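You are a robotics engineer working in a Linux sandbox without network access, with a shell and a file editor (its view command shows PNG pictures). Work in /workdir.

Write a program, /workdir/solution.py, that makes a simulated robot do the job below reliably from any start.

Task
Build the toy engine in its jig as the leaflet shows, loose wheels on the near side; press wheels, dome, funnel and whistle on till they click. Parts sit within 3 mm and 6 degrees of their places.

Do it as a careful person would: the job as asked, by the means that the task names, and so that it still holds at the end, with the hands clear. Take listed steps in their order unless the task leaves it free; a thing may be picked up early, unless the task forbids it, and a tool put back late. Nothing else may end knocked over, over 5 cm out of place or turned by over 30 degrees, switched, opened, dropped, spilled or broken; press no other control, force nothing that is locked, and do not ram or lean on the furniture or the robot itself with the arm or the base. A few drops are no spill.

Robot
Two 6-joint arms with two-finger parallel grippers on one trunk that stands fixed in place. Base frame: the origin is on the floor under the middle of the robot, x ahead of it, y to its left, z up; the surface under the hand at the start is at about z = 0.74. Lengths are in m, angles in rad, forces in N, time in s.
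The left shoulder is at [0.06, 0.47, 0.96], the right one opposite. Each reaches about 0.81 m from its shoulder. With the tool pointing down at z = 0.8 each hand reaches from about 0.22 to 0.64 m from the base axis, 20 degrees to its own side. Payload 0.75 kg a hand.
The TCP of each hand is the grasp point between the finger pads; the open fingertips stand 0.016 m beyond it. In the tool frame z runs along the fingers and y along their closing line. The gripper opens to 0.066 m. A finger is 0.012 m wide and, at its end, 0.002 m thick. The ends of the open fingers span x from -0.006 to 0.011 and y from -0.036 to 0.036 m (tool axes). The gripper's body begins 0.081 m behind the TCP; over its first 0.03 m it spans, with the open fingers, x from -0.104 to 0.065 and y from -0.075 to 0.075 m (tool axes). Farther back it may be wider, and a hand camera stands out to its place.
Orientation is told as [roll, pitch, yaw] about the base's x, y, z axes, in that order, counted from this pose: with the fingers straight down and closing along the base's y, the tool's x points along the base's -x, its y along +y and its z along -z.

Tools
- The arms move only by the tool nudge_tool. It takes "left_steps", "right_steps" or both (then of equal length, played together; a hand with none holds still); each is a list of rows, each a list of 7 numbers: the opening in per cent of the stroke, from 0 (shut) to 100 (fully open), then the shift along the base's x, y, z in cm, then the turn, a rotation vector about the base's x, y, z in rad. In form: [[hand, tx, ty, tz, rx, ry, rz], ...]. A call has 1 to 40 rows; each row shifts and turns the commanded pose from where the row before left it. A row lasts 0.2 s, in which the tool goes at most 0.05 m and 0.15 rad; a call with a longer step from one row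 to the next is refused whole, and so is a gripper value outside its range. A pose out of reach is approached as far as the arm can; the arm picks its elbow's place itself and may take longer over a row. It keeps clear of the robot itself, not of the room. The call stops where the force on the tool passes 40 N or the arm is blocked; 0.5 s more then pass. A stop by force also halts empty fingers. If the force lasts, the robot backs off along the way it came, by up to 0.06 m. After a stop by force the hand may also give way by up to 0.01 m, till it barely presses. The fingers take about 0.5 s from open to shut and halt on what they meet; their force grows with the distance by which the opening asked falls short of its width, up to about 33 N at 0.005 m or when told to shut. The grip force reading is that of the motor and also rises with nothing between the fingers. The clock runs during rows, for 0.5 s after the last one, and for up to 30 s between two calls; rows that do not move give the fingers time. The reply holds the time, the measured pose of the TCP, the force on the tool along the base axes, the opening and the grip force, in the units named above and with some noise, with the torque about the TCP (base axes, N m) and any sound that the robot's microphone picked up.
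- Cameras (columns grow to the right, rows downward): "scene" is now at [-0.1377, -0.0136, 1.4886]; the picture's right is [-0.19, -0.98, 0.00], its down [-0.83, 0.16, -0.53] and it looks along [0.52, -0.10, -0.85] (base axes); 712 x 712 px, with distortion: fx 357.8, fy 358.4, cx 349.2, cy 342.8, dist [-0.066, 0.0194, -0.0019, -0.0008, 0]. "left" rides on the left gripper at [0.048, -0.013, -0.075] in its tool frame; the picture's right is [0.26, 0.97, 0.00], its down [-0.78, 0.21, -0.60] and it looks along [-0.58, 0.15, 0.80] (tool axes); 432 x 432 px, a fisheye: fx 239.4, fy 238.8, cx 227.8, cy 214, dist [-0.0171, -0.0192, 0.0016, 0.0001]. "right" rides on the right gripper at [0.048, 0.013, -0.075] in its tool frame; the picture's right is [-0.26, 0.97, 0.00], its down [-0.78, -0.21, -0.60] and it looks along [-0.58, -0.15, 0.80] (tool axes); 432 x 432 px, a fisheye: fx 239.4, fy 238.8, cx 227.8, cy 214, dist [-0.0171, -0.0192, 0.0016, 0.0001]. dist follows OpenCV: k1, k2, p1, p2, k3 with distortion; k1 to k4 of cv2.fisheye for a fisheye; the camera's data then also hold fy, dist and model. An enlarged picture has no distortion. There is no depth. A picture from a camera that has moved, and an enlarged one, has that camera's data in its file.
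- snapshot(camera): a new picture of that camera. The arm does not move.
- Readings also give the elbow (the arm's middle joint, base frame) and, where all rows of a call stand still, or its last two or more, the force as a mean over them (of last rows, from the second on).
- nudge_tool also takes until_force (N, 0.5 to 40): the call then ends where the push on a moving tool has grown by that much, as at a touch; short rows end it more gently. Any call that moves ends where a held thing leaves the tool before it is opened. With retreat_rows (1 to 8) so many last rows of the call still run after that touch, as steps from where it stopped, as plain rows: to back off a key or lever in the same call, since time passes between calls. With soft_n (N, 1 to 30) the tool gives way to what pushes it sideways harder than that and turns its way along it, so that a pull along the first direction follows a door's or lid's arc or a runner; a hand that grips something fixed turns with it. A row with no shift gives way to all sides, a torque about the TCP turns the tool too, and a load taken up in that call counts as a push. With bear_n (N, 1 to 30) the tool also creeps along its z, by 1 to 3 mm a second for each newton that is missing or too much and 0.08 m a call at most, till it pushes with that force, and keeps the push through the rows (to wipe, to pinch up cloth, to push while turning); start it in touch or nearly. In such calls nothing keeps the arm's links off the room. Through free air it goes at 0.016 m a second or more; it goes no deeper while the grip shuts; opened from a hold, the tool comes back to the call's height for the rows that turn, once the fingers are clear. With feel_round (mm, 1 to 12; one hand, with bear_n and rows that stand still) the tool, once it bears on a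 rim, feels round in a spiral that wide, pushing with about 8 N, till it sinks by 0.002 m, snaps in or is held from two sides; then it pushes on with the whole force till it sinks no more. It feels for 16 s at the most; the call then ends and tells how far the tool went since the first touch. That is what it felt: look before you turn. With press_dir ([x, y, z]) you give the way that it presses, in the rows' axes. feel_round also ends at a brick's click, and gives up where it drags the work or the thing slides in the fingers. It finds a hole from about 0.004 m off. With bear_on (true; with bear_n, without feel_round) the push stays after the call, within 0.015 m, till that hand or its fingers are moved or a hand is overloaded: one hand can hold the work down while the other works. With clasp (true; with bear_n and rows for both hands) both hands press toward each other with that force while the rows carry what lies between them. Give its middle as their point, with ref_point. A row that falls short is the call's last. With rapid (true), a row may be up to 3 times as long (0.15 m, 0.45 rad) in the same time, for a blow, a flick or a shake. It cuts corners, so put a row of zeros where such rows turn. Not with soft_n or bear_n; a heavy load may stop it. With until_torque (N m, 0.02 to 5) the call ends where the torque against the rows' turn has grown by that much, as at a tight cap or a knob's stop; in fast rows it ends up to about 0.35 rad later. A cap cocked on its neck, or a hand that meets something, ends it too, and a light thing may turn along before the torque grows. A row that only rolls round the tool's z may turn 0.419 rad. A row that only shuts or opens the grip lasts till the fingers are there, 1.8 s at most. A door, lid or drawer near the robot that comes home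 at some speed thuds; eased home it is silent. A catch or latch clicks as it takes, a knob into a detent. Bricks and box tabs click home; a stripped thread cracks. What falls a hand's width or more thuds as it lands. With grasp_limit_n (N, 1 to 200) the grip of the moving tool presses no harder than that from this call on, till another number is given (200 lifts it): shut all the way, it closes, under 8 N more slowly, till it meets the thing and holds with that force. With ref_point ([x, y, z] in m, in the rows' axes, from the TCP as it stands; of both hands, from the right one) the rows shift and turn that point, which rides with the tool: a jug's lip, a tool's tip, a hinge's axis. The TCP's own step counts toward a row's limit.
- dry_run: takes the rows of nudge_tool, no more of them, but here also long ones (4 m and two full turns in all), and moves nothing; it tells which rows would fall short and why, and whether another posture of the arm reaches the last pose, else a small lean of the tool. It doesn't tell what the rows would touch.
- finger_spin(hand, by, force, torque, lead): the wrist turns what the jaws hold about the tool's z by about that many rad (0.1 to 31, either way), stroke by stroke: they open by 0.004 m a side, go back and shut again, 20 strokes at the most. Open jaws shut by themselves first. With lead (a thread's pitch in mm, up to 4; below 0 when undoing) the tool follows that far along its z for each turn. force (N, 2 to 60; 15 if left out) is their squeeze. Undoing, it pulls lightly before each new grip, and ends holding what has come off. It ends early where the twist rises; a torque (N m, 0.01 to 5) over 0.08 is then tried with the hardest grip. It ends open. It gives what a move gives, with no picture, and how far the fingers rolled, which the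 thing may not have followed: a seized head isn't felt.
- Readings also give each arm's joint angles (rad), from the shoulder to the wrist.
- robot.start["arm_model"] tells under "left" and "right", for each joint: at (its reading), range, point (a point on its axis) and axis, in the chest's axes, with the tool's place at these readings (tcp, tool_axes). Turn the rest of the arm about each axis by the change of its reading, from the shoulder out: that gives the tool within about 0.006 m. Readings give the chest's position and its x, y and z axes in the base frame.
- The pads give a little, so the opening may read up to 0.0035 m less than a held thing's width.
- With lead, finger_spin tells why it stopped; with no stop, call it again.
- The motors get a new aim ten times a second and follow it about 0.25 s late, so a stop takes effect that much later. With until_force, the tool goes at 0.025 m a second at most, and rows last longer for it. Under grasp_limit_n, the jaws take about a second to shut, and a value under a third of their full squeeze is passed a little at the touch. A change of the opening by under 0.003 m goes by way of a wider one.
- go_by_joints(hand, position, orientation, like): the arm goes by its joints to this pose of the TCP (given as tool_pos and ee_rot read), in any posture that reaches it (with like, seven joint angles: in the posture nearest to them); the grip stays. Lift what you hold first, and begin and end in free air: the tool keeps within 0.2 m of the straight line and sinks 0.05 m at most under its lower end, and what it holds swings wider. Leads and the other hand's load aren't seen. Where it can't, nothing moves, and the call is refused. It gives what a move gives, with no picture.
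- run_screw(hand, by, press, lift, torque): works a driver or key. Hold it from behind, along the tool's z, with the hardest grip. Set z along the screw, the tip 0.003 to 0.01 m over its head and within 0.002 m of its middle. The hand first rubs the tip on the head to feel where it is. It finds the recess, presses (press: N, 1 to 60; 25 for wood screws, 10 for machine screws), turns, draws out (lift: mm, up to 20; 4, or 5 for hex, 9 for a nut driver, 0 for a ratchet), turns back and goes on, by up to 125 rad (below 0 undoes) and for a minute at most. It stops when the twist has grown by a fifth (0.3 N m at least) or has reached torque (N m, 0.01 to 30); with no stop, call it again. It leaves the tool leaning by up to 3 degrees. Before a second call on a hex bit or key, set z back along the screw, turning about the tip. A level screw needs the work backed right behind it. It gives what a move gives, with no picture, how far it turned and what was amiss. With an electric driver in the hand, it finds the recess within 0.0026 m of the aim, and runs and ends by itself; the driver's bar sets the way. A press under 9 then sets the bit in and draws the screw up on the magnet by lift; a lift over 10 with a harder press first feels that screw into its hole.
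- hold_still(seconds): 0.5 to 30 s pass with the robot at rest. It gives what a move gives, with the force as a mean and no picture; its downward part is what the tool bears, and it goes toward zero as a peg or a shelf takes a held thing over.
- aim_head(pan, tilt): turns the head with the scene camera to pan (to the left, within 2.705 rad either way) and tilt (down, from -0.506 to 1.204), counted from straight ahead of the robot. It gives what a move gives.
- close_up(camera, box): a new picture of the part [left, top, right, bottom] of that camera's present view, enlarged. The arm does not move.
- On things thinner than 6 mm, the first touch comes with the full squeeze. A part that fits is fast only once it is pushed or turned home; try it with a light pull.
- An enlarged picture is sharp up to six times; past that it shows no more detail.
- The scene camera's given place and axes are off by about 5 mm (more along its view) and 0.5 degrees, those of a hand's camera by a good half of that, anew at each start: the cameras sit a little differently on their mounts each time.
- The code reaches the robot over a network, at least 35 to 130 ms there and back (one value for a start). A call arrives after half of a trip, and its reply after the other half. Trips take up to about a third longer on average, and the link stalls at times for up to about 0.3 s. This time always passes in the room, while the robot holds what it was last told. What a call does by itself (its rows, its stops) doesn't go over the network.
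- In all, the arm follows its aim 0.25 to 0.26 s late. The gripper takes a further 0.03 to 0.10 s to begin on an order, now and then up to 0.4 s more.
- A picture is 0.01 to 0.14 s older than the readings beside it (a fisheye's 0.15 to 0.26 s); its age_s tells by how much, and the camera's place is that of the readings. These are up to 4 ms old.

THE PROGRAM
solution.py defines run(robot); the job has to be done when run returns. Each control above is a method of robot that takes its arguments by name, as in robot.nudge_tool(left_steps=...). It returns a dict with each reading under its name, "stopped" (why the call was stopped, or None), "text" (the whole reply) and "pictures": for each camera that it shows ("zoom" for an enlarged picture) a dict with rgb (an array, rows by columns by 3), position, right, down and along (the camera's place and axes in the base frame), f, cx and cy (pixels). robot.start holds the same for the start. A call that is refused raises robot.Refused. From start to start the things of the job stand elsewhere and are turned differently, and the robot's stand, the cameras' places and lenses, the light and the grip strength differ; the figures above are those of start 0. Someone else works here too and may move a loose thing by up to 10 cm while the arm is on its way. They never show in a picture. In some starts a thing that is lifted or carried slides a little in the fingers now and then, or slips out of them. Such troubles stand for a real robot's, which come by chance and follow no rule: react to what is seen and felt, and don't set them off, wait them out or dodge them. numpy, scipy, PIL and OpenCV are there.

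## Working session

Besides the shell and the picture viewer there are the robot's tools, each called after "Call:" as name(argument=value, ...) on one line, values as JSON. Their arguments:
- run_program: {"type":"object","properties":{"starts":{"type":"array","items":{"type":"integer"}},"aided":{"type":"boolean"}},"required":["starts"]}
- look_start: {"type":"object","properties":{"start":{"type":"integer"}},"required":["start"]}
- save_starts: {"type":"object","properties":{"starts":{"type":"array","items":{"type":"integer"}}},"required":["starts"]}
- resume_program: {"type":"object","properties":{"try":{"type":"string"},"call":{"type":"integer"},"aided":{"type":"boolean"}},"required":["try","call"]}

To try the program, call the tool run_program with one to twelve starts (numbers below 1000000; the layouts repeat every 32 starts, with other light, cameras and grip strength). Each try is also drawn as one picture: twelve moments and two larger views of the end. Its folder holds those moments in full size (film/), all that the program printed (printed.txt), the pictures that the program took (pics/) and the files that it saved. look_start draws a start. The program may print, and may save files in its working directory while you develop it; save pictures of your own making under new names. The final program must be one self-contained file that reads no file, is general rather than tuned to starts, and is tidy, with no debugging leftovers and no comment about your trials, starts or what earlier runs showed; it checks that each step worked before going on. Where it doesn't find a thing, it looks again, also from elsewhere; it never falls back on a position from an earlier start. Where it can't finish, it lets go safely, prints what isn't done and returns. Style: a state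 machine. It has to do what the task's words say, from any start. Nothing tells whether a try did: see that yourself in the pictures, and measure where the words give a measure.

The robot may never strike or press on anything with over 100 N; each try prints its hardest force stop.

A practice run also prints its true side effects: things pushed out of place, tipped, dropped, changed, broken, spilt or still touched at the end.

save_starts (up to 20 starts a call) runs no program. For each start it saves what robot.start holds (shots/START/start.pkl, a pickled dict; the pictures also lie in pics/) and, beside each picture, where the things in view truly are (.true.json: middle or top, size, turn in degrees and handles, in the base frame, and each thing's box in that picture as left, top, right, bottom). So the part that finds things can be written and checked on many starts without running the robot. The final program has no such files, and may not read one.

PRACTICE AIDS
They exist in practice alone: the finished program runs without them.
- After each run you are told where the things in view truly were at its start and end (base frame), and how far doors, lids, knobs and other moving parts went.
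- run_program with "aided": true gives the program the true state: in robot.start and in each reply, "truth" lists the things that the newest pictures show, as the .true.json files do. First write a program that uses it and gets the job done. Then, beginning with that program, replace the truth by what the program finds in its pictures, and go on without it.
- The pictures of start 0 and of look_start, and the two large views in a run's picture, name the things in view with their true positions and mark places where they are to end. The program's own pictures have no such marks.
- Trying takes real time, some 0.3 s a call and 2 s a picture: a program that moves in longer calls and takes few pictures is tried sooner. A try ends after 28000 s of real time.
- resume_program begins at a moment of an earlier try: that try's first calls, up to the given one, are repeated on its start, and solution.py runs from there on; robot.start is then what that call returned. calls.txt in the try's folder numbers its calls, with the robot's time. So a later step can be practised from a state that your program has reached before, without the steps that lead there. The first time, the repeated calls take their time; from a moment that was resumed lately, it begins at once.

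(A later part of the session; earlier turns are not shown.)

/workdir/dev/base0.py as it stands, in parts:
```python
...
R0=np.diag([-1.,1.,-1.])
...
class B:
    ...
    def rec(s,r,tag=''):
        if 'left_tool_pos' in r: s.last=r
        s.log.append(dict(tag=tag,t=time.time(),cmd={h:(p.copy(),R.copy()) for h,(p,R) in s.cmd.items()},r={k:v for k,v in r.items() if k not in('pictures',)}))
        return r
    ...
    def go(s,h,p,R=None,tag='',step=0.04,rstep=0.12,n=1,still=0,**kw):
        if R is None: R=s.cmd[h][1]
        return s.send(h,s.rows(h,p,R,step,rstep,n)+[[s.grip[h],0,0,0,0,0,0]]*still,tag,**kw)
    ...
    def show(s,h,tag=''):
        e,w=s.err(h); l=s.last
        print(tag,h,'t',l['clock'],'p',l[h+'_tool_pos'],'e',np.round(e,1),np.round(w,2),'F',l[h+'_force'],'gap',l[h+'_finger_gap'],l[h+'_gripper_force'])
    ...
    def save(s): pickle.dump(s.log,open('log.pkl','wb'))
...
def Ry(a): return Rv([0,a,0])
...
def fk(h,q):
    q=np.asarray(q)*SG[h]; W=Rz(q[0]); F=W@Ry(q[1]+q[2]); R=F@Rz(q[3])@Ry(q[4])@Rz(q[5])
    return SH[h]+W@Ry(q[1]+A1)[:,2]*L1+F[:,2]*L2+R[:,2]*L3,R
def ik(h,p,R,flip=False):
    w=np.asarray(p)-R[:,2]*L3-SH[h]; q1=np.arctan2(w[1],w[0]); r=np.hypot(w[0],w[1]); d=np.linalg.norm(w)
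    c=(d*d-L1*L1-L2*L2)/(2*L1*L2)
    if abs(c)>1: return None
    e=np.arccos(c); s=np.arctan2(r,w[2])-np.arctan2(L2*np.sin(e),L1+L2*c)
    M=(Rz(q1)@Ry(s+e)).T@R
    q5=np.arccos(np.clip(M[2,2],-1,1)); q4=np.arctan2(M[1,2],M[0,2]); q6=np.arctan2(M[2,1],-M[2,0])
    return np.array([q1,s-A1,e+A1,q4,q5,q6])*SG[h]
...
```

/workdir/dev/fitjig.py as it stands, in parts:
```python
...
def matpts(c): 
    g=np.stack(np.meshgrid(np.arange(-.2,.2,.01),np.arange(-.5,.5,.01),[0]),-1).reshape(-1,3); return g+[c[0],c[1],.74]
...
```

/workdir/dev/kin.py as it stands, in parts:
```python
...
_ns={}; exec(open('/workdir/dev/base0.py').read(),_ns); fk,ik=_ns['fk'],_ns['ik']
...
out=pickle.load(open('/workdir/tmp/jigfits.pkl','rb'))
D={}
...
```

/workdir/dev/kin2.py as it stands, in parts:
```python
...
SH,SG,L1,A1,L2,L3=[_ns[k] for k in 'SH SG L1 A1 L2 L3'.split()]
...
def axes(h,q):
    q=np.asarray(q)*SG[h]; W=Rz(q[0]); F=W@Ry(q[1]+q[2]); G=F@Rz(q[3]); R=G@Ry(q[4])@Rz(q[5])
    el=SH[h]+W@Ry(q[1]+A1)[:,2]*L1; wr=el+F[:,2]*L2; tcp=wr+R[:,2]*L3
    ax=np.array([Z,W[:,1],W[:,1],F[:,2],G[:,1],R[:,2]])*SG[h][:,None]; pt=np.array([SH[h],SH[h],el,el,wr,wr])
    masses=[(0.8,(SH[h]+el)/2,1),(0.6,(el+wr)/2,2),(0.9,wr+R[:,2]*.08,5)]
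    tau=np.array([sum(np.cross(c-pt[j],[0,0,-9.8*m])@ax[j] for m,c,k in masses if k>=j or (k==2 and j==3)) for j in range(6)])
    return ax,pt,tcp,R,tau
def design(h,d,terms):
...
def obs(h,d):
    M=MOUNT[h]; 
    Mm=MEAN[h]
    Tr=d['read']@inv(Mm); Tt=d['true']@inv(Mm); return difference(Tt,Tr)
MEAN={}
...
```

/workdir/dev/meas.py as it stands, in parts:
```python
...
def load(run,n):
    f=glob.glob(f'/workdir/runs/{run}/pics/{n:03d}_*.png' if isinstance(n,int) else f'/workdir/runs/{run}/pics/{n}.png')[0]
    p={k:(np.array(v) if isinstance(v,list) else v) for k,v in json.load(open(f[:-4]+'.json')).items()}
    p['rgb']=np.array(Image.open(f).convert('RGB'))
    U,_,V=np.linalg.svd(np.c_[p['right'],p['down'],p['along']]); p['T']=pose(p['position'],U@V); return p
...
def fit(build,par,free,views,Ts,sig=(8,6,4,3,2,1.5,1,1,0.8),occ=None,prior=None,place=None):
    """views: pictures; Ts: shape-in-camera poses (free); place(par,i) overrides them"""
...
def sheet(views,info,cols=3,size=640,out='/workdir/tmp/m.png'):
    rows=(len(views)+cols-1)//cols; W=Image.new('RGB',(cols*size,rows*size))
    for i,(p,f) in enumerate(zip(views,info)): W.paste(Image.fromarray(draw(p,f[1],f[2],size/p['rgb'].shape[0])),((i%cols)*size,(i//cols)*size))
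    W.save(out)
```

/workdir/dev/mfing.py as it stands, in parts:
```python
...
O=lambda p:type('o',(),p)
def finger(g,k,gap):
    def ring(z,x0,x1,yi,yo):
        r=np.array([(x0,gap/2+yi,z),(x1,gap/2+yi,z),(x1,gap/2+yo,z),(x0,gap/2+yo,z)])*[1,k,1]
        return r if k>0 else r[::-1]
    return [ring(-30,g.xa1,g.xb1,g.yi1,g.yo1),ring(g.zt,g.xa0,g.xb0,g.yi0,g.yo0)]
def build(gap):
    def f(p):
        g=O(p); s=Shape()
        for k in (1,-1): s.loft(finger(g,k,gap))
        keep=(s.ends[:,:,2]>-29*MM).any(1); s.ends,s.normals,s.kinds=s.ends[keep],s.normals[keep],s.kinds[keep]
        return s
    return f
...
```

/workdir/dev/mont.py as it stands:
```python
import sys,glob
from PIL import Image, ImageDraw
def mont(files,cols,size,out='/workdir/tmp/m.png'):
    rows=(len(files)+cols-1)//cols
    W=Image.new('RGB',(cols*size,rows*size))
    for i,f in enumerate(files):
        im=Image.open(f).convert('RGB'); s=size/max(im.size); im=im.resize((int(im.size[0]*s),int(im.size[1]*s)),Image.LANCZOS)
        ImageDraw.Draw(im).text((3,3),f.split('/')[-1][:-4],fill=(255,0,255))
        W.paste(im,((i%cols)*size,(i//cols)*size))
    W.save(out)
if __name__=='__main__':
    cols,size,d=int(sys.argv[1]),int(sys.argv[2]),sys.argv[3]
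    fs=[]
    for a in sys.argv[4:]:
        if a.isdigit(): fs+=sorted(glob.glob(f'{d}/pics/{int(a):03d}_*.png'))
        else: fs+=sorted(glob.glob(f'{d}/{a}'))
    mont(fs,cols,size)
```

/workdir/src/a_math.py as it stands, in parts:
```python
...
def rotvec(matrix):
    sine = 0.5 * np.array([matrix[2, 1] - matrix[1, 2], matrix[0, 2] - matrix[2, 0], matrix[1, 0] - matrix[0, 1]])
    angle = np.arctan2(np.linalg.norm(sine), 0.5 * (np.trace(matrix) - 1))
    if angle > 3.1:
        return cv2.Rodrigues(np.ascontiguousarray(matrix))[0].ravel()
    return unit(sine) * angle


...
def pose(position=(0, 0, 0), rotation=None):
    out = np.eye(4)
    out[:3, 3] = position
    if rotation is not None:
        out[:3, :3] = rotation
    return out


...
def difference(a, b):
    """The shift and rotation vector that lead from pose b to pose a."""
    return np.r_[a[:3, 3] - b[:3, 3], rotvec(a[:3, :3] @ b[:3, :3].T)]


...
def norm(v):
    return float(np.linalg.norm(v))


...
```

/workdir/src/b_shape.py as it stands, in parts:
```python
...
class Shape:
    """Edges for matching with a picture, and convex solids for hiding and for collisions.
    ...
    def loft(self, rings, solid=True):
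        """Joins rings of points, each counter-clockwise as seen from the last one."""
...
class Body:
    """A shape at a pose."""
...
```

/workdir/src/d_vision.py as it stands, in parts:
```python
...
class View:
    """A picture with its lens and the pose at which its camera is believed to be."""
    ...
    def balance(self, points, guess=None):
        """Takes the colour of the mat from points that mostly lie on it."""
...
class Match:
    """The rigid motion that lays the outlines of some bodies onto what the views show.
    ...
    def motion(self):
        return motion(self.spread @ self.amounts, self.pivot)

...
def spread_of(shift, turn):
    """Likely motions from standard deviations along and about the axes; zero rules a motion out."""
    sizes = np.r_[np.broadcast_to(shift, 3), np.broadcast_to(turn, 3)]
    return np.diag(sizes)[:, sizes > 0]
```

View /workdir/tmp/m.png

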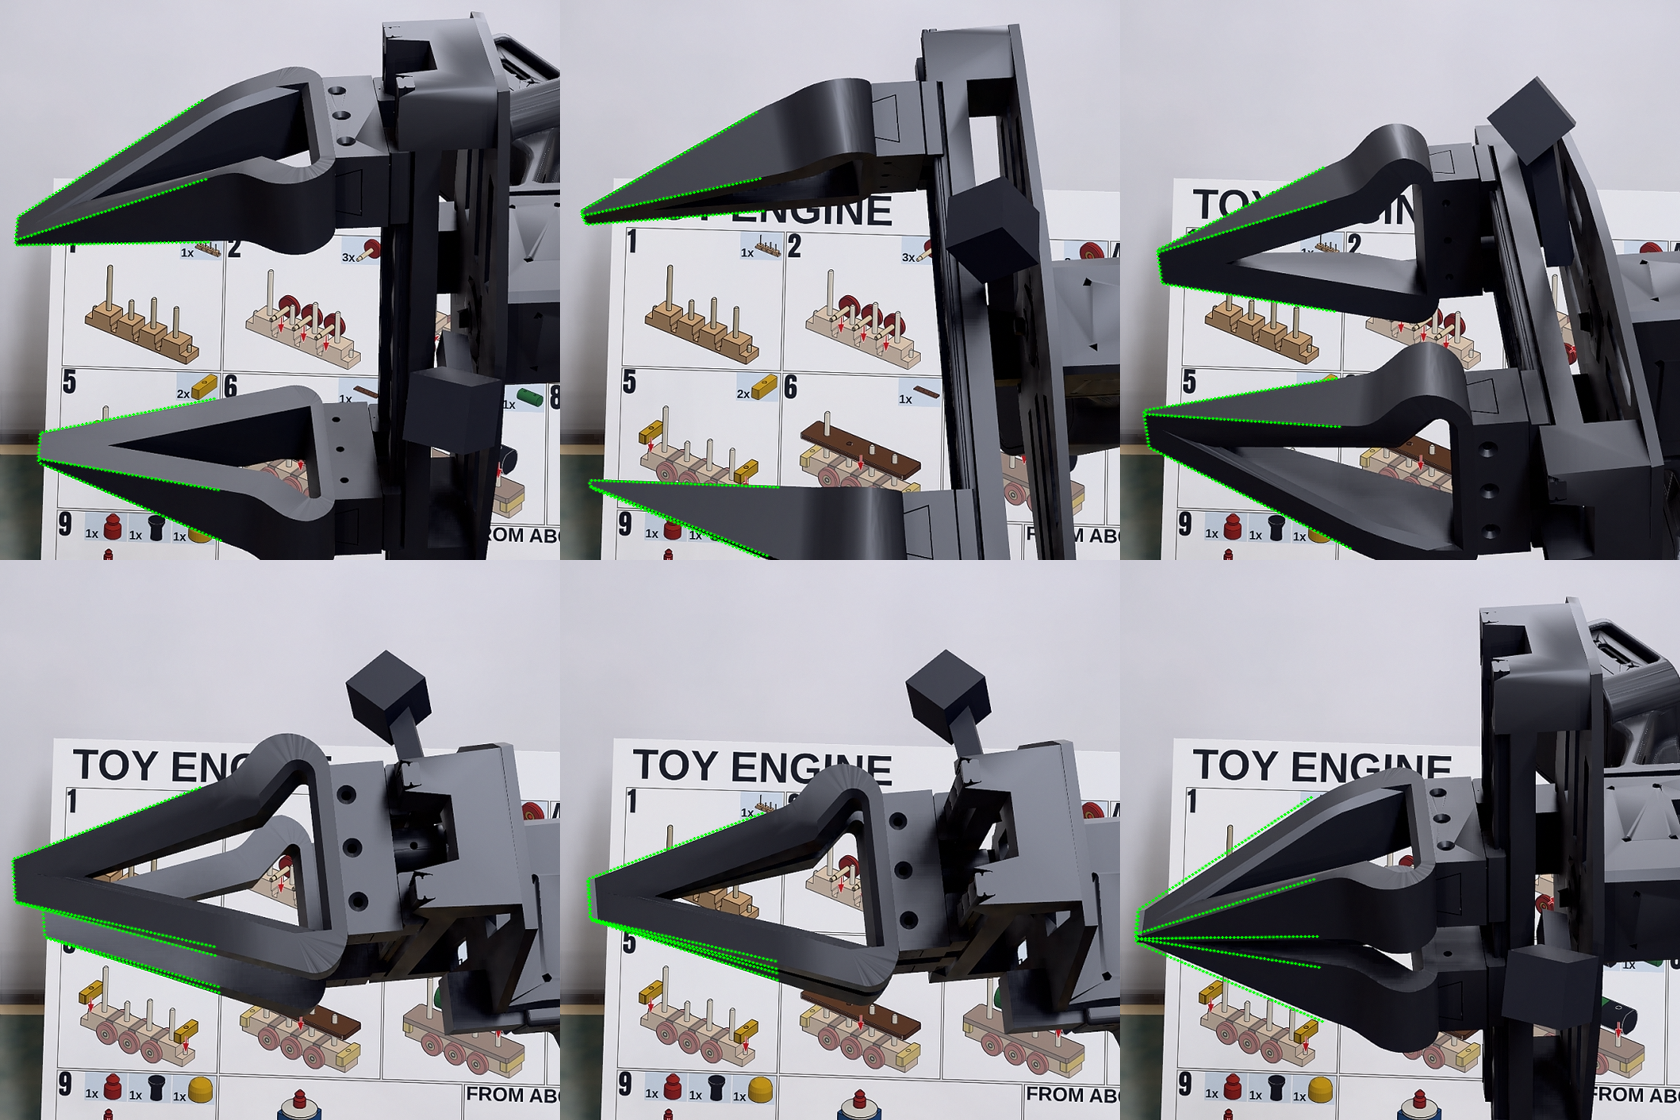

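```bash
cd /workdir && cat > dev/mfing3.py <<'EOF'
exec(open('/workdir/dev/mfing.py').read().split("if __name__")[0])
p2,T0=pickle.load(open('/workdir/tmp/fing.pkl','rb'))
V=[load('005_start0',n) for n in (22,25,29,32,36,39,43,46)]+[load('005_start0','000_right'),load('005_start0','047_right')]
M=pose([.0481,.0126-.002,-.0744+.007],np.array([[-0.2561,-0.7755,-0.5771],[0.9666,-0.2057,-0.1526],[-0.0004,-0.5969,0.8023]]))
T0=T0+[inv(M)]*2; gaps=[65.9]*4+[0]*4+[65.9,0]
def one(p):
    g=O(p); s=Shape().loft(finger(g,1,0)); keep=(s.ends[:,:,2]>-29*MM).any(1); s.ends,s.normals,s.kinds=s.ends[keep],s.normals[keep],s.kinds[keep]; return s
cn=['c%d'%i for i in range(6)]; mn=['m%d'%i for i in range(6)]
par=dict({k:v for k,v in p2.items() if k!='gap'},**{n:0. for n in cn+mn},dg=0.); par['yi1']=3; par['yo1']=20.3
def toolpl(p,v):
    st=np.array([p[n] for n in (cn if v<8 else mn)])*[MM,MM,MM,.01,.01,.01]
    return motion(st,T0[0][:3,3] if v<8 else T0[v][:3,3])@T0[v]
def pl(p,i):
    v,k=i//2,(1,-1)[i%2]; return toolpl(p,v)@pose([0,k*(gaps[v]/2+p['dg'])*MM,0],np.diag([1,k,1]))
VV=[p for p in V for k in (0,1)]
for rnd in range(4):
    occ=[[Body(one(par),pl(par,i^1))] for i in range(20)]
    par,Ts,info=fit(one,par,cn+mn+(['yo0','xa1','xb1','yi1','yo1','xb0','dg'] if rnd else []),VV,[np.eye(4)]*20,sig=(3,)*6 if rnd<3 else (2,)*6,place=pl,occ=occ)
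I=[(0,np.r_[info[2*v][1],info[2*v+1][1]],np.r_[info[2*v][2],info[2*v+1][2]]) for v in range(10)]
print(inv(toolpl(par,8))[:3,3]*1e3,rotvec(inv(toolpl(par,8))[:3,:3]@M[:3,:3].T)/DEG)
sel=(1,3,5,6,8,9); sheet([V[i] for i in sel],[I[i] for i in sel],3,480)
pickle.dump((par,[toolpl(par,v) for v in range(10)]),open('/workdir/tmp/fing3.pkl','wb'))
EOF
python3 dev/mfing3.py | tail -2
```

```text
{'c0': (1.08, 0.03), 'c1': (-1.83, 0.03), 'c2': (-14.49, 0.22), 'c3': (-0.06, 0.02), 'c4': (-0.07, 0.06), 'c5': (-0.01, 0.03), 'm0': (0.48, 0.04), 'm1': (1.62, 0.07), 'm2': (-3.89, 0.17), 'm3': (-0.32, 0.23), 'm4': (-0.4, 0.2), 'm5': (-0.44, 0.12), 'yo0': (1.28, 0.03), 'xa1': (-18.6, 0.02), 'xb1': (17.17, 0.02), 'yi1': (4.75, 0.04), 'yo1': (22.02, 0.03), 'xb0': (8.26, 0.02), 'dg': (-1.11, 0.03)}
[ 47.13   9.53 -63.45] [-0.37  0.09  0.06]
```

View /workdir/tmp/m.png

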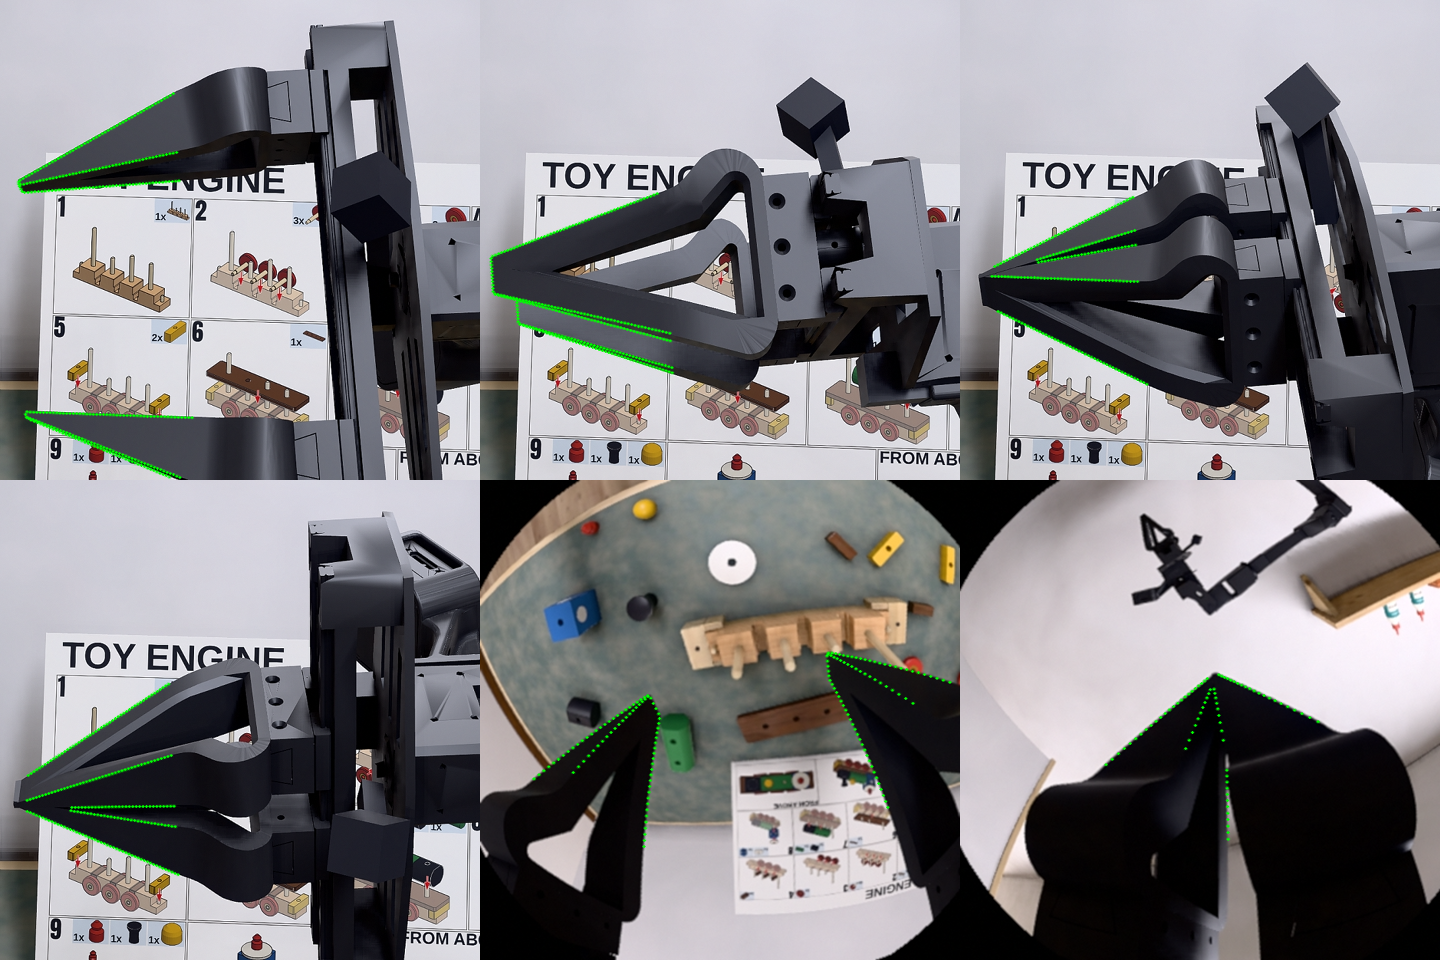

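```bash
cd /workdir && sed -i "s/k\*(gaps\[v\]\/2+p\['dg'\])\*MM/k*(gaps[v]\/2+(p['dg'] if gaps[v]==0 else 0))*MM/; s/occ=\[\[Body(one(par),pl(par,i^1))\] for i in range(20)\]/occ=[[Body(one(par),pl(par,i^1))] for i in range(20)]/" dev/mfing3.py && python3 dev/mfing3.py | tail -2
cat > dev/mfing4.py <<'EOF'
exec(open("/workdir/dev/kin2.py").read().split("print('meas sd'")[0])
par3=pickle.load(open('/workdir/tmp/fing3.pkl','rb'))[0]
exec("def finger"+open('/workdir/dev/mfing.py').read().split("def finger")[1].split("par=dict")[0]); O=lambda p:type('o',(),p)
FS=build(65.9)(par3); rows=[]
for k,ds in D.items():
    st,h=k; A=[design(h,d,['off','world','mount']) for d in ds]; W=[np.linalg.inv(d['cov']+np.diag([.0002]*3+[.001]*3)**2) for d in ds]
    H=np.diag(1/A[0][1]**2)+sum(a[0].T@w@a[0] for a,w in zip(A,W)); x=np.linalg.solve(H,sum(a[0].T@w@obs(h,d) for a,w,d in zip(A,W,ds)))
    names=[n for n,*_ in out[st]['views'] if n.split('_')[1]==h][::4]; vs=[]
    for n in names:
        p=load(f'006_start{st}',n); v=View(p); v.balance(matpts(out[st]['J'][:3,3])); v.pose=MEAN[h].copy(); vs.append(v)
    m=Match(vs,[Body(FS,np.eye(4),'black')],[],MEAN[h][:3,3],spread_of(.004,.006))
    cam=inv(m.motion)@MEAN[h]; d=difference(cam,MEAN[h]); rows.append(np.r_[d[:3]*1e3,d[3:]*1e3,x[12:18]*1e3])
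    print(k,round(m.score,2),'fing',d*1e3,'kin',x[12:18]*1e3,'sd',np.sqrt(np.diag(m.covariance))*1e3)
rows=np.array(rows); print(rows.mean(0),rows.std(0)); print((rows[:,:6]-rows[:,6:]).mean(0),(rows[:,:6]-rows[:,6:]).std(0))
EOF
python3 dev/mfing4.py
```

```text
{'c0': (-0.08, 0.03), 'c1': (0.24, 0.04), 'c2': (1.46, 0.3), 'c3': (-0.1, 0.02), 'c4': (0.03, 0.06), 'c5': (-0.09, 0.03), 'm0': (0.57, 0.05), 'm1': (1.28, 0.08), 'm2': (-0.53, 0.19), 'm3': (-0.33, 0.24), 'm4': (-0.42, 0.21), 'm5': (-0.41, 0.13), 'yo0': (1.44, 0.03), 'xa1': (-18.74, 0.02), 'xb1': (17.44, 0.02), 'yi1': (4.84, 0.04), 'yo1': (22.16, 0.03), 'xb0': (8.52, 0.02), 'dg': (-1.24, 0.03)}
[ 48.82   9.85 -66.36] [-0.37  0.1   0.05]
(0, 'right') 0.98 fing [ 0.52 -2.04  7.9  -0.63  4.1   5.38] kin [ 0.07 -1.66  6.28 -0.66  4.26  0.32] sd [0.13 0.29 0.15 2.29 1.81 1.78]
(0, 'left') 0.99 fing [ 0.58 -1.43 -2.34 -5.79 -4.49 -6.43] kin [ 0.62 -0.29 -2.69 -3.53 -4.77  2.04] sd [0.13 0.29 0.18 2.49 1.86 1.7 ]
(1, 'right') 0.53 fing [ 0.64 -3.2   5.05  5.55  4.71  3.6 ] kin [ 0.15 -3.64 -0.23  0.8  -0.3   1.47] sd [0.19 0.33 0.22 2.2  2.42 2.64]
(1, 'left') 0.83 fing [-2.03  3.52  7.29  2.89 -0.41 14.89] kin [-0.55 -0.34 -1.09  0.89  1.86 -2.87] sd [0.12 0.29 0.17 2.54 1.67 1.66]
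(2, 'right') 0.95 fing [-1.31 -0.52  1.65  2.06 -0.61  4.28] kin [-1.74 -0.67  1.41 -0.26 -1.3   0.5 ] sd [0.13 0.28 0.17 2.34 1.78 1.61]
(2, 'left') 0.95 fing [ 0.04  1.23  2.03 -2.79  5.91 -2.36] kin [-1.05  1.45  1.42  2.1   6.25 -0.44] sd [0.13 0.29 0.16 2.43 1.75 1.73]
(5, 'right') 0.9 fing [-1.32 -1.21  3.27  4.45  4.57 -5.38] kin [-1.23 -0.85  2.02  1.91  2.9  -1.33] sd [0.13 0.28 0.16 2.36 1.79 1.64]
(5, 'left') 0.91 fing [ 0.96 -0.52  2.12 -0.33  0.74 -0.68] kin [ 0.13 -0.82  0.55  1.12  4.58  0.61] sd [0.13 0.29 0.17 2.4  1.84 1.75]
(8, 'right') 0.94 fing [-1.2   0.49 -1.98  3.13  0.16  0.65] kin [-2.18  1.14 -2.9   3.58  2.76 -0.73] sd [0.13 0.28 0.17 2.4  1.83 1.61]
(8, 'left') 0.95 fing [ 0.46  1.44  3.89 -1.76  0.49  0.01] kin [ 0.7   1.57  3.33 -0.44 -0.83 -1.  ] sd [0.13 0.3  0.16 2.4  1.79 1.76]
(10, 'right') 0.97 fing [-3.76 -0.02  5.16  8.55 -2.21  3.57] kin [-3.91  0.37  3.95  9.95 -2.91 -2.09] sd [0.12 0.27 0.16 2.34 1.71 1.53]
(10, 'left') 0.99 fing [-2.51 -0.04  1.48 -0.84 -0.79 -2.71] kin [-2.51  0.47  0.82  1.29 -0.32  0.66] sd [0.12 0.28 0.17 2.37 1.76 1.57]
[-0.74 -0.19  2.96  1.21  1.01  1.23 -0.96 -0.27  1.07  1.39  1.01 -0.24] [1.44 1.69 3.04 3.81 3.02 5.48 1.36 1.4  2.55 3.08 3.15 1.38]
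[ 0.21  0.08  1.89 -0.19 -0.    1.47] [0.66 1.21 2.34 2.54 2.19 6.28]
```

```bash
cd /workdir
cat > dev/fr.py <<'EOF'
exec(open("/workdir/dev/kin2.py").read().split("print('meas sd'")[0])
for st in (0,1,2,5,8,10):
  L=pickle.load(open(f'/workdir/runs/006_start{st}/log.pkl','rb'))
  for h in HANDS:
    R=[];prev=None
    for e in L:
        r=e['r']
        if h+'_tool_pos' not in r or e['tag']=='fr': continue
        q=ik(h,r[h+'_tool_pos'],_ns['Rrpy'](r[h+'_ee_rot'])); qc=ik(h,*e['cmd'][h])
        if prev is not None and norm(qc-prev[0])>.05:
            p0,R0_=prev[1]; p1,R1=e['cmd'][h]; qb=ik(h,p1+(p0-p1)*.1,rot(rotvec(R0_@R1.T)*.1)@R1)
            if qb is not None: R.append(((qc-q)*SG[h],(qc-qb)*SG[h],axes(h,q)[4]*SG[h]))
        prev=(qc,e['cmd'][h])
    E,V,T=[np.array(c) for c in zip(*R)]; s=''
    for j in range(6):
        m=abs(V[:,j])>.008
        A=np.c_[np.ones(m.sum()),np.sign(V[m,j])]; x=np.linalg.lstsq(A,E[m,j],rcond=None)[0]; s+=' | %5.1f %5.1f r%4.1f'%(*x*1e3,(E[m,j]-A@x).std()*1e3)
    print(st,h[0],s)
    if st==0 and h=='right':
        for j in (1,2,4): o=np.argsort(T[:,j]); print(j,[(round(float(T[i,j]),1),int(V[i,j]*1e3),int(E[i,j]*1e3)) for i in o])
EOF
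python3 dev/fr.py
python3 - <<'EOF'
import sys; sys.path.insert(0,'/workdir/dev')
from mont import mont
mont([f'/workdir/shots/{i}/pics/000_scene.png' for i in (1,2,3,5,6,7,9,12)],4,440)
EOF
```

```text
0 l  |  -8.9  -5.4 r 9.3 |  -9.5   6.2 r 9.8 |   5.2  -0.2 r14.3 |   6.9   5.6 r22.4 |  -5.5   0.2 r10.4 |  -5.7  -6.5 r19.8
0 r  |  -2.6  -1.7 r 9.2 |  -5.0   5.9 r 9.6 |   7.5   3.4 r12.1 |  -7.1   4.1 r14.8 |  -6.5  -4.1 r11.8 |  -6.7 -11.3 r16.2
1 [(1.8, 16, 3), (1.9, -12, -16), (2.1, -81, 6), (2.5, -42, -12), (2.6, -27, -1), (3.7, -38, -10), (3.8, -14, -4), (4.1, -39, -15), (4.5, 107, 11), (4.7, -19, -13), (5.0, 25, 12), (5.1, 46, -5), (5.5, -10, -30), (5.7, 17, 5), (5.8, 56, 2), (6.0, 69, 6), (6.4, 72, -12), (7.1, 20, -15)]
2 [(3.2, -44, 4), (3.3, 9, 5), (3.3, 45, 9), (3.3, 25, 23), (3.4, -112, 17), (3.4, 32, 5), (3.4, 12, 8), (3.4, 56, 19), (3.4, -63, 13), (3.4, -25, 10), (3.5, -70, 0), (3.5, -55, -10), (3.5, -102, -15), (3.5, 73, 5), (3.5, 40, 10), (3.6, -13, -2), (3.6, -28, -12), (3.6, -39, 36)]
4 [(-0.0, 38, -19), (-0.0, 36, -3), (0.0, 83, -28), (0.0, 45, -13), (0.0, 10, -19), (0.1, 0, 2), (0.1, 31, 3), (0.1, 19, 0), (0.1, 35, -30), (0.1, -11, -2), (0.2, -5, -34), (0.2, 35, -7), (0.2, -97, 14), (0.2, -65, -5), (0.2, -22, -2), (0.3, -88, -6), (0.3, 71, 12), (0.3, -16, -12)]
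1 l  |  -7.8  -1.9 r 5.9 |  -7.8   6.4 r 9.0 |  10.1   3.8 r15.7 |  14.2  12.2 r16.2 | -15.8   2.5 r17.9 |  -4.2  -9.4 r12.2
1 r  |   2.5  -2.5 r 5.2 |  -6.9   7.2 r 7.0 |   1.6   4.8 r 9.7 |  -0.8   4.8 r 9.5 |  -8.1  -1.8 r10.7 |   2.4  -0.9 r15.9
2 l  |  -5.8   0.4 r 5.6 |  -9.6   6.1 r 9.2 |  11.8   3.0 r13.8 |  15.4  15.0 r16.4 | -15.4   0.6 r14.4 |  -6.4  -8.9 r16.8
2 r  |   1.1   0.1 r 7.3 | -11.0   4.4 r22.2 |  15.1  -2.5 r41.4 |  -6.1  -1.5 r14.9 | -15.1  -4.4 r24.5 |   3.9  -6.2 r17.3
5 l  |  -3.8  -3.1 r 9.7 |   4.4   6.7 r 5.3 |  -5.7   5.7 r11.2 |  -0.7   6.7 r19.7 |  -7.9  -1.9 r13.9 |   3.2  -7.9 r14.9
5 r  |   4.8  -0.3 r 5.9 | -15.7   9.5 r 9.8 |  19.9   9.2 r19.7 | -13.3   1.9 r13.0 | -16.5   5.2 r19.2 |   4.7   2.4 r18.7
8 l  |  -4.7  -1.8 r 5.2 |  -8.3  10.2 r 6.9 |  -5.0   5.6 r 7.9 |   4.8   5.6 r15.3 |  -0.2   2.9 r 5.8 |  -3.0  -1.6 r12.5
8 r  |   2.5  -0.8 r 7.0 |  -4.1   3.6 r 7.9 |   8.8   3.7 r 9.1 |  -3.2  10.7 r12.9 | -15.1  -1.1 r12.2 |  -2.3  -6.7 r16.1
10 l  | -11.6  -3.9 r 7.9 |  -3.8   2.8 r13.3 |  -0.6  -4.9 r21.9 |  31.1  19.5 r22.3 |  -7.0  -5.4 r21.2 | -20.6  -5.8 r30.4
10 r  |  -2.3  -0.3 r 5.9 |  -8.8   5.6 r 7.1 |   3.3   4.6 r 9.2 |  -1.4  -0.4 r13.8 |  -6.4  -1.5 r 7.4 |  -4.6  -7.4 r 8.3
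```

View /workdir/tmp/m.png

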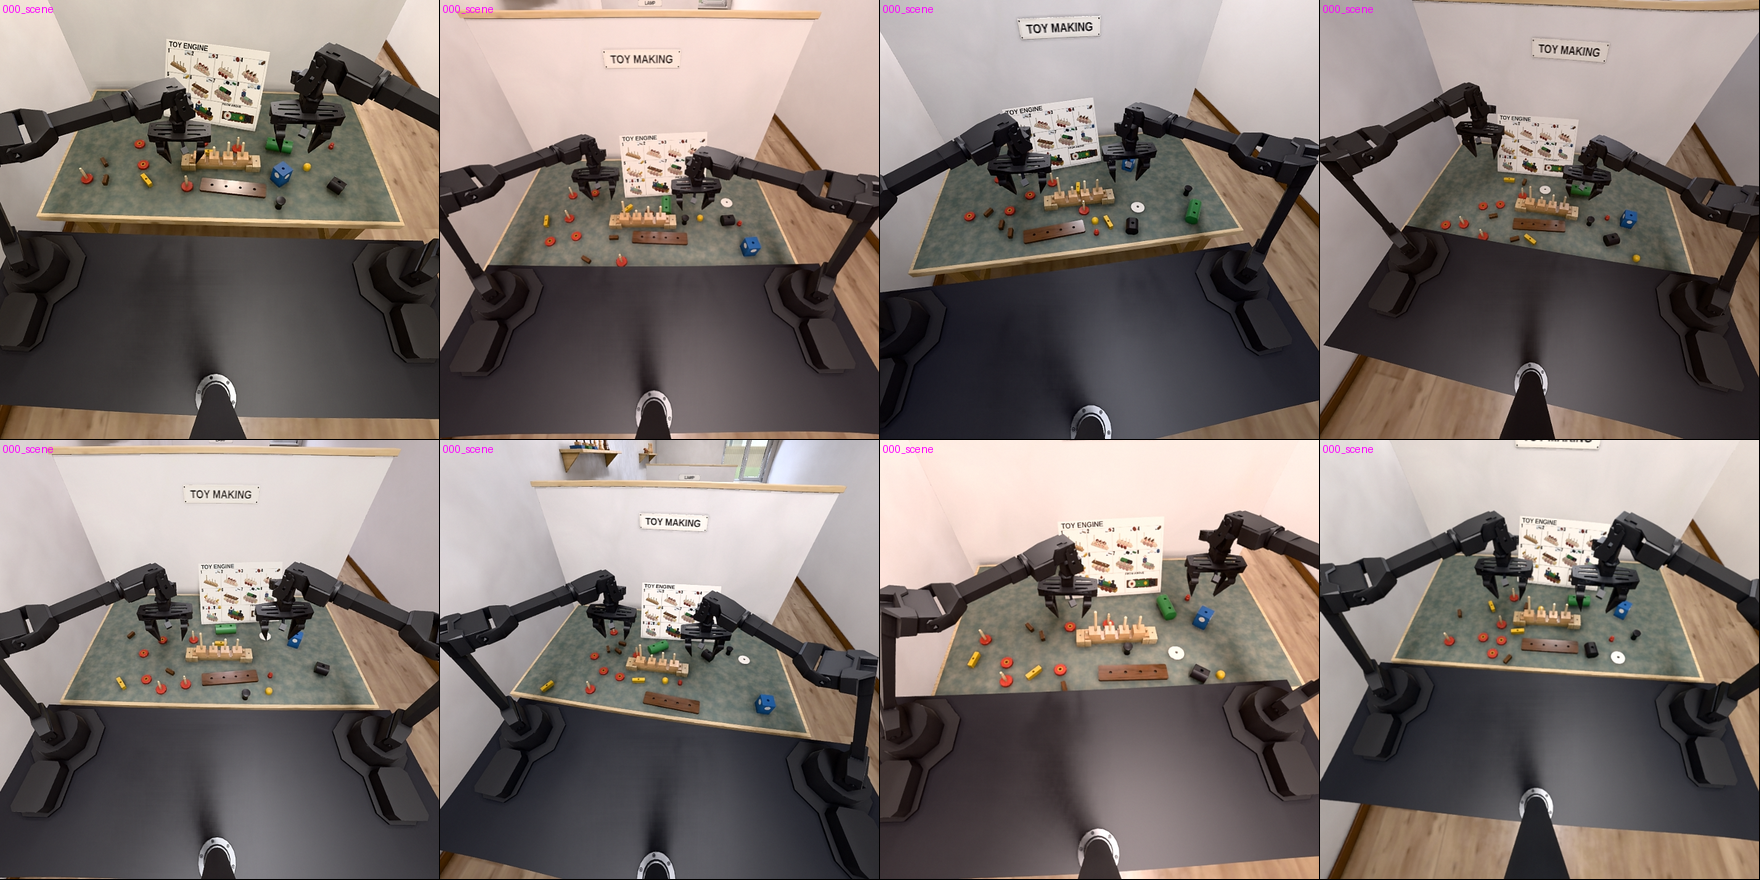

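```bash
cd /workdir && cat > dev/fr2.py <<'EOF'
exec(open("/workdir/dev/kin2.py").read().split("print('meas sd'")[0])
for st in (0,1,2,5,8,10):
  L=pickle.load(open(f'/workdir/runs/006_start{st}/log.pkl','rb')); S=pickle.load(open(f'/workdir/shots/{st}/start.pkl','rb'))
  for h in HANDS:
    R=[];prev=None
    for e in L:
        r=e['r']
        if h+'_tool_pos' not in r or e['tag']=='fr': continue
        q=ik(h,r[h+'_tool_pos'],_ns['Rrpy'](r[h+'_ee_rot'])); qc=ik(h,*e['cmd'][h])
        if prev is not None and norm(qc-prev[0])>.05:
            p0,R0_=prev[1]; p1,R1=e['cmd'][h]; qb=ik(h,p1+(p0-p1)*.05,rot(rotvec(R0_@R1.T)*.05)@R1)
            if qb is not None: R.append((q,e['cmd'][h],(qc-qb)*SG[h],axes(h,q)[4]*SG[h]))
        prev=(qc,e['cmd'][h])
    def res(x):
        o=[]
        for q,(p,Rc),v,t in R:
            d=(ik(h,p+x[:3],Rc@rot(x[3:6]))-q)*SG[h]-x[6:12]*np.tanh(v/.004); d[1]-=x[12]*t[1]; d[2]-=x[13]*t[2]; o.append(d)
        return np.r_[np.ravel(o),x[:3]*.2]
    s=least_squares(res,np.zeros(14),loss='soft_l1',f_scale=.004)
    print(st,h[0],(s.x*1e3).round(1),'res',(1.48*np.median(abs(s.fun[:-3].reshape(-1,6)),0)*1e3).round(1),'start',S[h+'_tool_pos'],S[h+'_ee_rot'])
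EOF
python3 dev/fr2.py; python3 - <<'EOF'
import pickle
L=pickle.load(open('/workdir/runs/006_start0/log.pkl','rb')); print(L[0]['r']['text'])
EOF
```

```text
0 l [  1.9   1.6  11.2  17.4 -15.1  -2.8   1.   12.2   4.4   3.8   3.6   1.6  -3.6  -0.3] res [3.5 7.8 6.  1.9 4.9 4. ] start [0.3426, 0.0831, 0.9853] [0.014, 0.011, -0.005]
0 r [  1.4   2.4   7.6  -6.8 -19.4   0.7   0.9  12.2   6.6   4.8   3.8   2.5  -3.   -2.4] res [3.5 3.5 4.9 2.7 3.7 3.9] start [0.4084, -0.2514, 1.02] [-0.005, 0.014, 0.004]
clock: 3.3
left_tool_pos: [0.2497, 0.5489, 1.1259]
left_ee_rot: [-0.019, -0.003, 0.003]
left_force: [-1.4, -1.5, -4.2]
left_ft_torque: [0.08, -0.11, 0.04]
left_finger_gap: 0.0657
left_gripper_force: 0.1
left_joint angles: [-0.412, -0.476, 0.0, 1.806, 0.019, 1.819, -0.405]
left_elbow: [-0.0183, 0.4355, 1.2539]
right_tool_pos: [0.4086, -0.2515, 1.02]
right_ee_rot: [-0.007, 0.012, 0.004]
right_force: [-1.2, -0.4, -0.1]
right_ft_torque: [0.08, 0.0, 0.01]
right_finger_gap: 0.0659
right_gripper_force: 0.0
right_joint angles: [0.56, 0.19, 0.0, 1.459, 0.0, 1.506, 0.555]
right_elbow: [0.1596, -0.4094, 1.244]
left joints allow a turn about the tool's z of: [2.618, -3.316]
chest position: [0.0, 0.0001, 0.96]
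chest axes: [[1.0, 0.0, 0.0], [0.0, 1.0, 0.0], [0.0, 0.0, 1.0]]
head pan, tilt: [-0.194, 1.016]Traceback (most recent call last):
  File "/workdir/dev/fr2.py", line 19, in <module>
    s=least_squares(res,np.zeros(14),loss='soft_l1',f_scale=.004)
    return func(*args, **kwargs)
    result = trf(vector_fun.fun, vector_fun.jac, x0, f0, J0, lb, ub, ftol, xtol,
                 gtol, max_nfev, x_scale, loss_function, tr_solver,
                 tr_options.copy(), verbose, callback=callback_wrapped)
    return trf_no_bounds(
        fun, jac, x0, f0, J0, ftol, xtol, gtol, max_nfev, x_scale,
        loss_function, tr_solver, tr_options, verbose, callback=callback)
    f_new = fun(x_new)
    self._update_fun()
    ~~~~~~~~~~~~~~~~^^
    self.f = self.fun_wrapped(xp_copy(self.x))
             ~~~~~~~~~~~~~~~~^^^^^^^^^^^^^^^^^
    return np.atleast_1d(self.fun(x))
                         ~~~~~~~~^^^
    return self.f(x, *self.args, **self.kwargs)
           ~~~~~~^^^^^^^^^^^^^^^^^^^^^^^^^^^^^^
  File "/workdir/dev/fr2.py", line 17, in res
    d=(ik(h,p+x[:3],Rc@rot(x[3:6]))-q)*SG[h]-x[6:12]*np.tanh(v/.004); d[1]-=x[12]*t[1]; d[2]-=x[13]*t[2]; o.append(d)
       ~~~~~~~~~~~~~~~~~~~~~~~~~~~~^~
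TypeError: unsupported operand type(s) for -: 'NoneType' and 'float'
```

```bash
cd /workdir && cat > dev/e4.py <<'EOF'
def run(robot):
    b=B(robot); rs=np.random.RandomState(2); np.set_printoptions(precision=2,suppress=True,linewidth=150)
    print(robot.dry_run(left_steps=[[100,0,0,0,0,0,0]])['text']); print(robot.dry_run(left_steps=[[100,100,0,0,0,0,0]])['text'])
    for h,k in (('left',1),('right',-1)):
        r=robot.go_by_joints(hand=h,position=[0.4,k*0.4,1.0],orientation=[0,0,0]); b.cmd[h]=(np.array([0.4,k*0.4,1.0]),R0.copy()); b.rec(r); b.show(h,'gbj')
    print(r['text'][:300]); print(robot.dry_run(left_steps=[[100,100,0,0,0,0,0]])['text'])
    def jgo(dq,n,tag):
        rows={}
        for h in dq:
            q0=ik(h,*b.cmd[h]); rows[h+'_steps']=[]
            for i in range(n):
                p,R=fk(h,q0+dq[h]*(i+1)/n); p0,Ra=b.cmd[h]
                rows[h+'_steps'].append([100.]+[float(v) for v in (*((p-p0)*100),*Rot.from_matrix(R@Ra.T).as_rotvec())]); b.cmd[h]=(p,R)
        b.rec(robot.nudge_tool(**rows),tag)
    for n,(x,y,t) in enumerate(((0.4,0.4,0),(0.48,0.0,0.6),(0.3,0.25,0.2))):
        for h,k in (('left',1),('right',-1)): b.go(h,[x,k*max(y,.12),0.98],Ry(-t)@R0)
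        base={h:ik(h,*b.cmd[h]) for h in b.cmd}
        for i in range(50):
            dq={h:(base[h]+rs.randn(6)*.025-ik(h,*b.cmd[h])) if i%3==0 else rs.randn(6)*.006 for h in b.cmd}
            jgo(dq,2 if i%3==0 else 1,f'w{n}')
        for i in range(3): b.rec(robot.hold_still(seconds=3),f'h{n}')
    b.save()
EOF
cat dev/base0.py dev/e4.py > solution.py
```

```text
(no output)
```

Call:
run_program(starts=[0,1], aided=true)

```text
start 0: the program ran to its end; ended at 187 s after 170 calls; force stops 0; side effects: none; picture: runs/007_start0/film.png
truly, at the start (base frame, m): wheeled axle middle [0.33, 0.175, 0.773], turned 126.0 degrees; walnut keeper middle [0.328, 0.112, 0.749], turned 113.0 degrees; wheeled axle middle [0.679, 0.133, 0.773], turned 136.0 degrees; walnut keeper middle [0.465, -0.011, 0.749], turned -7.0 degrees; wheeled axle middle [0.462, 0.298, 0.773], turned -92.0 degrees; walnut keeper middle [0.376, -0.132, 0.749], turned 131.0 degrees; yellow buffer beam middle [0.377, -0.068, 0.75], turned 43.0 degrees; yellow buffer beam middle [0.39, 0.045, 0.75], turned 83.0 degrees; walnut footplate middle [0.632, -0.193, 0.745], turned -82.0 degrees; green boiler middle [0.649, -0.425, 0.762], turned 168.0 degrees; black smokebox middle [0.55, -0.584, 0.762], turned 65.0 degrees; blue cab middle [0.379, -0.497, 0.773], turned 81.0 degrees; white cab roof middle [0.382, -0.269, 0.745], turned 114.0 degrees; loose red wheel middle [0.569, -0.018, 0.746], turned 91.0 degrees; loose red wheel middle [0.428, 0.121, 0.746], turned 128.0 degrees; loose red wheel middle [0.596, 0.125, 0.746], turned -84.0 degrees
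truly, at the end (base frame, m): wheeled axle middle [0.33, 0.175, 0.773], turned 126.0 degrees; walnut keeper middle [0.328, 0.112, 0.749], turned 113.0 degrees; wheeled axle middle [0.679, 0.133, 0.773], turned 136.0 degrees; walnut keeper middle [0.465, -0.011, 0.749], turned -7.0 degrees; wheeled axle middle [0.462, 0.298, 0.773], turned -92.0 degrees; walnut keeper middle [0.376, -0.132, 0.749], turned 131.0 degrees; yellow buffer beam middle [0.377, -0.068, 0.75], turned 43.0 degrees; yellow buffer beam middle [0.39, 0.045, 0.75], turned 83.0 degrees; walnut footplate middle [0.632, -0.193, 0.745], turned -82.0 degrees; green boiler middle [0.649, -0.425, 0.762], turned 168.0 degrees; black smokebox middle [0.55, -0.584, 0.762], turned 65.0 degrees; blue cab middle [0.379, -0.497, 0.773], turned 81.0 degrees; white cab roof middle [0.382, -0.269, 0.745], turned 114.0 degrees; loose red wheel middle [0.569, -0.018, 0.746], turned 91.0 degrees; loose red wheel middle [0.428, 0.121, 0.746], turned 128.0 degrees; loose red wheel middle [0.596, 0.125, 0.746], turned -84.0 degrees
every row is in reach
left hand would fall short: row 1 (row 1: the arm is stretched; short by 0.881 m and 0.0 rad; no clear posture reaches the last pose from here)
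gbj left t 1.9 p [0.4005, 0.3997, 0.9923] e [ 0.5 -0.3 -7.7] [0.28 1.6  0.17] F [7.2, -1.9, 0.6] gap 0.0657 0.1
gbj right t 3.2 p [0.3997, -0.3993, 0.9918] e [-0.3  0.7 -8.2] [-0.4   1.49 -0.11] F [6.4, 1.9, 0.3] gap 0.0659 0.0
clock: 3.2
left_tool_pos: [0.3996, 0.3997, 0.9919]
left_ee_rot: [0.005, 0.028, 0.002]
left_force: [6.0, -0.4, 1.4]
left_ft_torque: [0.01, 0.14, -0.02]
left_finger_gap: 0.0657
left_gripper_force: 0.1
left_joint angles: [0.204, 0.003, 0.0, 1.798, 0.0, 1.37, 0.204]
left_elbow: [0.1186, 0.457, 1.2609]
r
left hand would fall short: row 1 (row 1: the arm is stretched; short by 0.787 m and 0.0 rad; no clear posture reaches the last pose from here)

start 1: the program ran to its end; ended at 184 s after 170 calls; force stops 0; side effects: none; picture: runs/007_start1/film.png
truly, at the start (base frame, m): wheeled axle middle [0.618, -0.066, 0.773], turned 66.0 degrees; walnut keeper middle [0.584, 0.23, 0.749], turned -10.0 degrees; wheeled axle middle [0.42, 0.122, 0.773], turned -171.0 degrees; walnut keeper middle [0.441, 0.432, 0.749], turned -87.0 degrees; wheeled axle middle [0.446, 0.507, 0.773], turned -6.0 degrees; walnut keeper middle [0.529, 0.46, 0.749], turned -53.0 degrees; yellow buffer beam middle [0.588, 0.051, 0.75], turned 180.0 degrees; yellow buffer beam middle [0.441, 0.275, 0.75], turned -49.0 degrees; walnut footplate middle [0.42, -0.047, 0.745], turned -96.0 degrees; green boiler middle [0.626, -0.235, 0.762], turned 77.0 degrees; black smokebox middle [0.428, -0.427, 0.762], turned 47.0 degrees; blue cab middle [0.465, -0.223, 0.773], turned -142.0 degrees; white cab roof middle [0.732, -0.426, 0.745], turned -164.0 degrees; loose red wheel middle [0.65, 0.076, 0.746], turned 140.0 degrees; loose red wheel middle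 [0.633, 0.339, 0.746], turned -63.0 degrees; loose red wheel middle [0.52, 0.303, 0.746], turned -105.0 degrees
truly, at the end (base frame, m): wheeled axle middle [0.618, -0.066, 0.773], turned 66.0 degrees; walnut keeper middle [0.584, 0.23, 0.749], turned -10.0 degrees; wheeled axle middle [0.42, 0.122, 0.773], turned -171.0 degrees; walnut keeper middle [0.441, 0.432, 0.749], turned -87.0 degrees; wheeled axle middle [0.446, 0.507, 0.773], turned -6.0 degrees; yellow buffer beam middle [0.588, 0.051, 0.75], turned 180.0 degrees; yellow buffer beam middle [0.441, 0.275, 0.75], turned -49.0 degrees; walnut footplate middle [0.42, -0.047, 0.745], turned -96.0 degrees; green boiler middle [0.626, -0.235, 0.762], turned 77.0 degrees; black smokebox middle [0.428, -0.427, 0.762], turned 47.0 degrees; blue cab middle [0.465, -0.223, 0.773], turned -142.0 degrees; white cab roof middle [0.732, -0.426, 0.745], turned -164.0 degrees; loose red wheel middle [0.65, 0.076, 0.746], turned 140.0 degrees; loose red wheel middle [0.633, 0.339, 0.746], turned -63.0 degrees; loose red wheel middle [0.52, 0.303, 0.746], turned -105.0 degrees; yellow dome middle [0.526, -0.336, 0.752], turned 140.0 degrees
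every row is in reach
left hand would fall short: row 1 (row 1: the arm is stretched; short by 0.851 m and 0.0 rad; no clear posture reaches the last pose from here)
gbj left t 1.9 p [0.3995, 0.3987, 0.9917] e [-0.5 -1.3 -8.3] [ 0.4   1.38 -0.  ] F [6.1, -1.3, 1.7] gap 0.0661 0.0
gbj right t 3.5 p [0.3997, -0.3994, 0.9918] e [-0.3  0.6 -8.2] [-0.23  1.38 -0.11] F [6.2, 1.5, 0.3] gap 0.0658 0.0
clock: 3.5
left_tool_pos: [0.3993, 0.3992, 0.9916]
left_ee_rot: [0.007, 0.024, 0.0]
left_force: [4.6, -1.3, 0.2]
left_ft_torque: [0.1, 0.16, 0.04]
left_finger_gap: 0.0661
left_gripper_force: 0.1
left_joint angles: [0.206, 0.0, 0.0, 1.801, -0.002, 1.367, 0.206]
left_elbow: [0.1178, 0.4581, 1.2564]
ri
left hand would fall short: row 1 (row 1: the arm is stretched; short by 0.788 m and 0.0 rad; no clear posture reaches the last pose from here)
```

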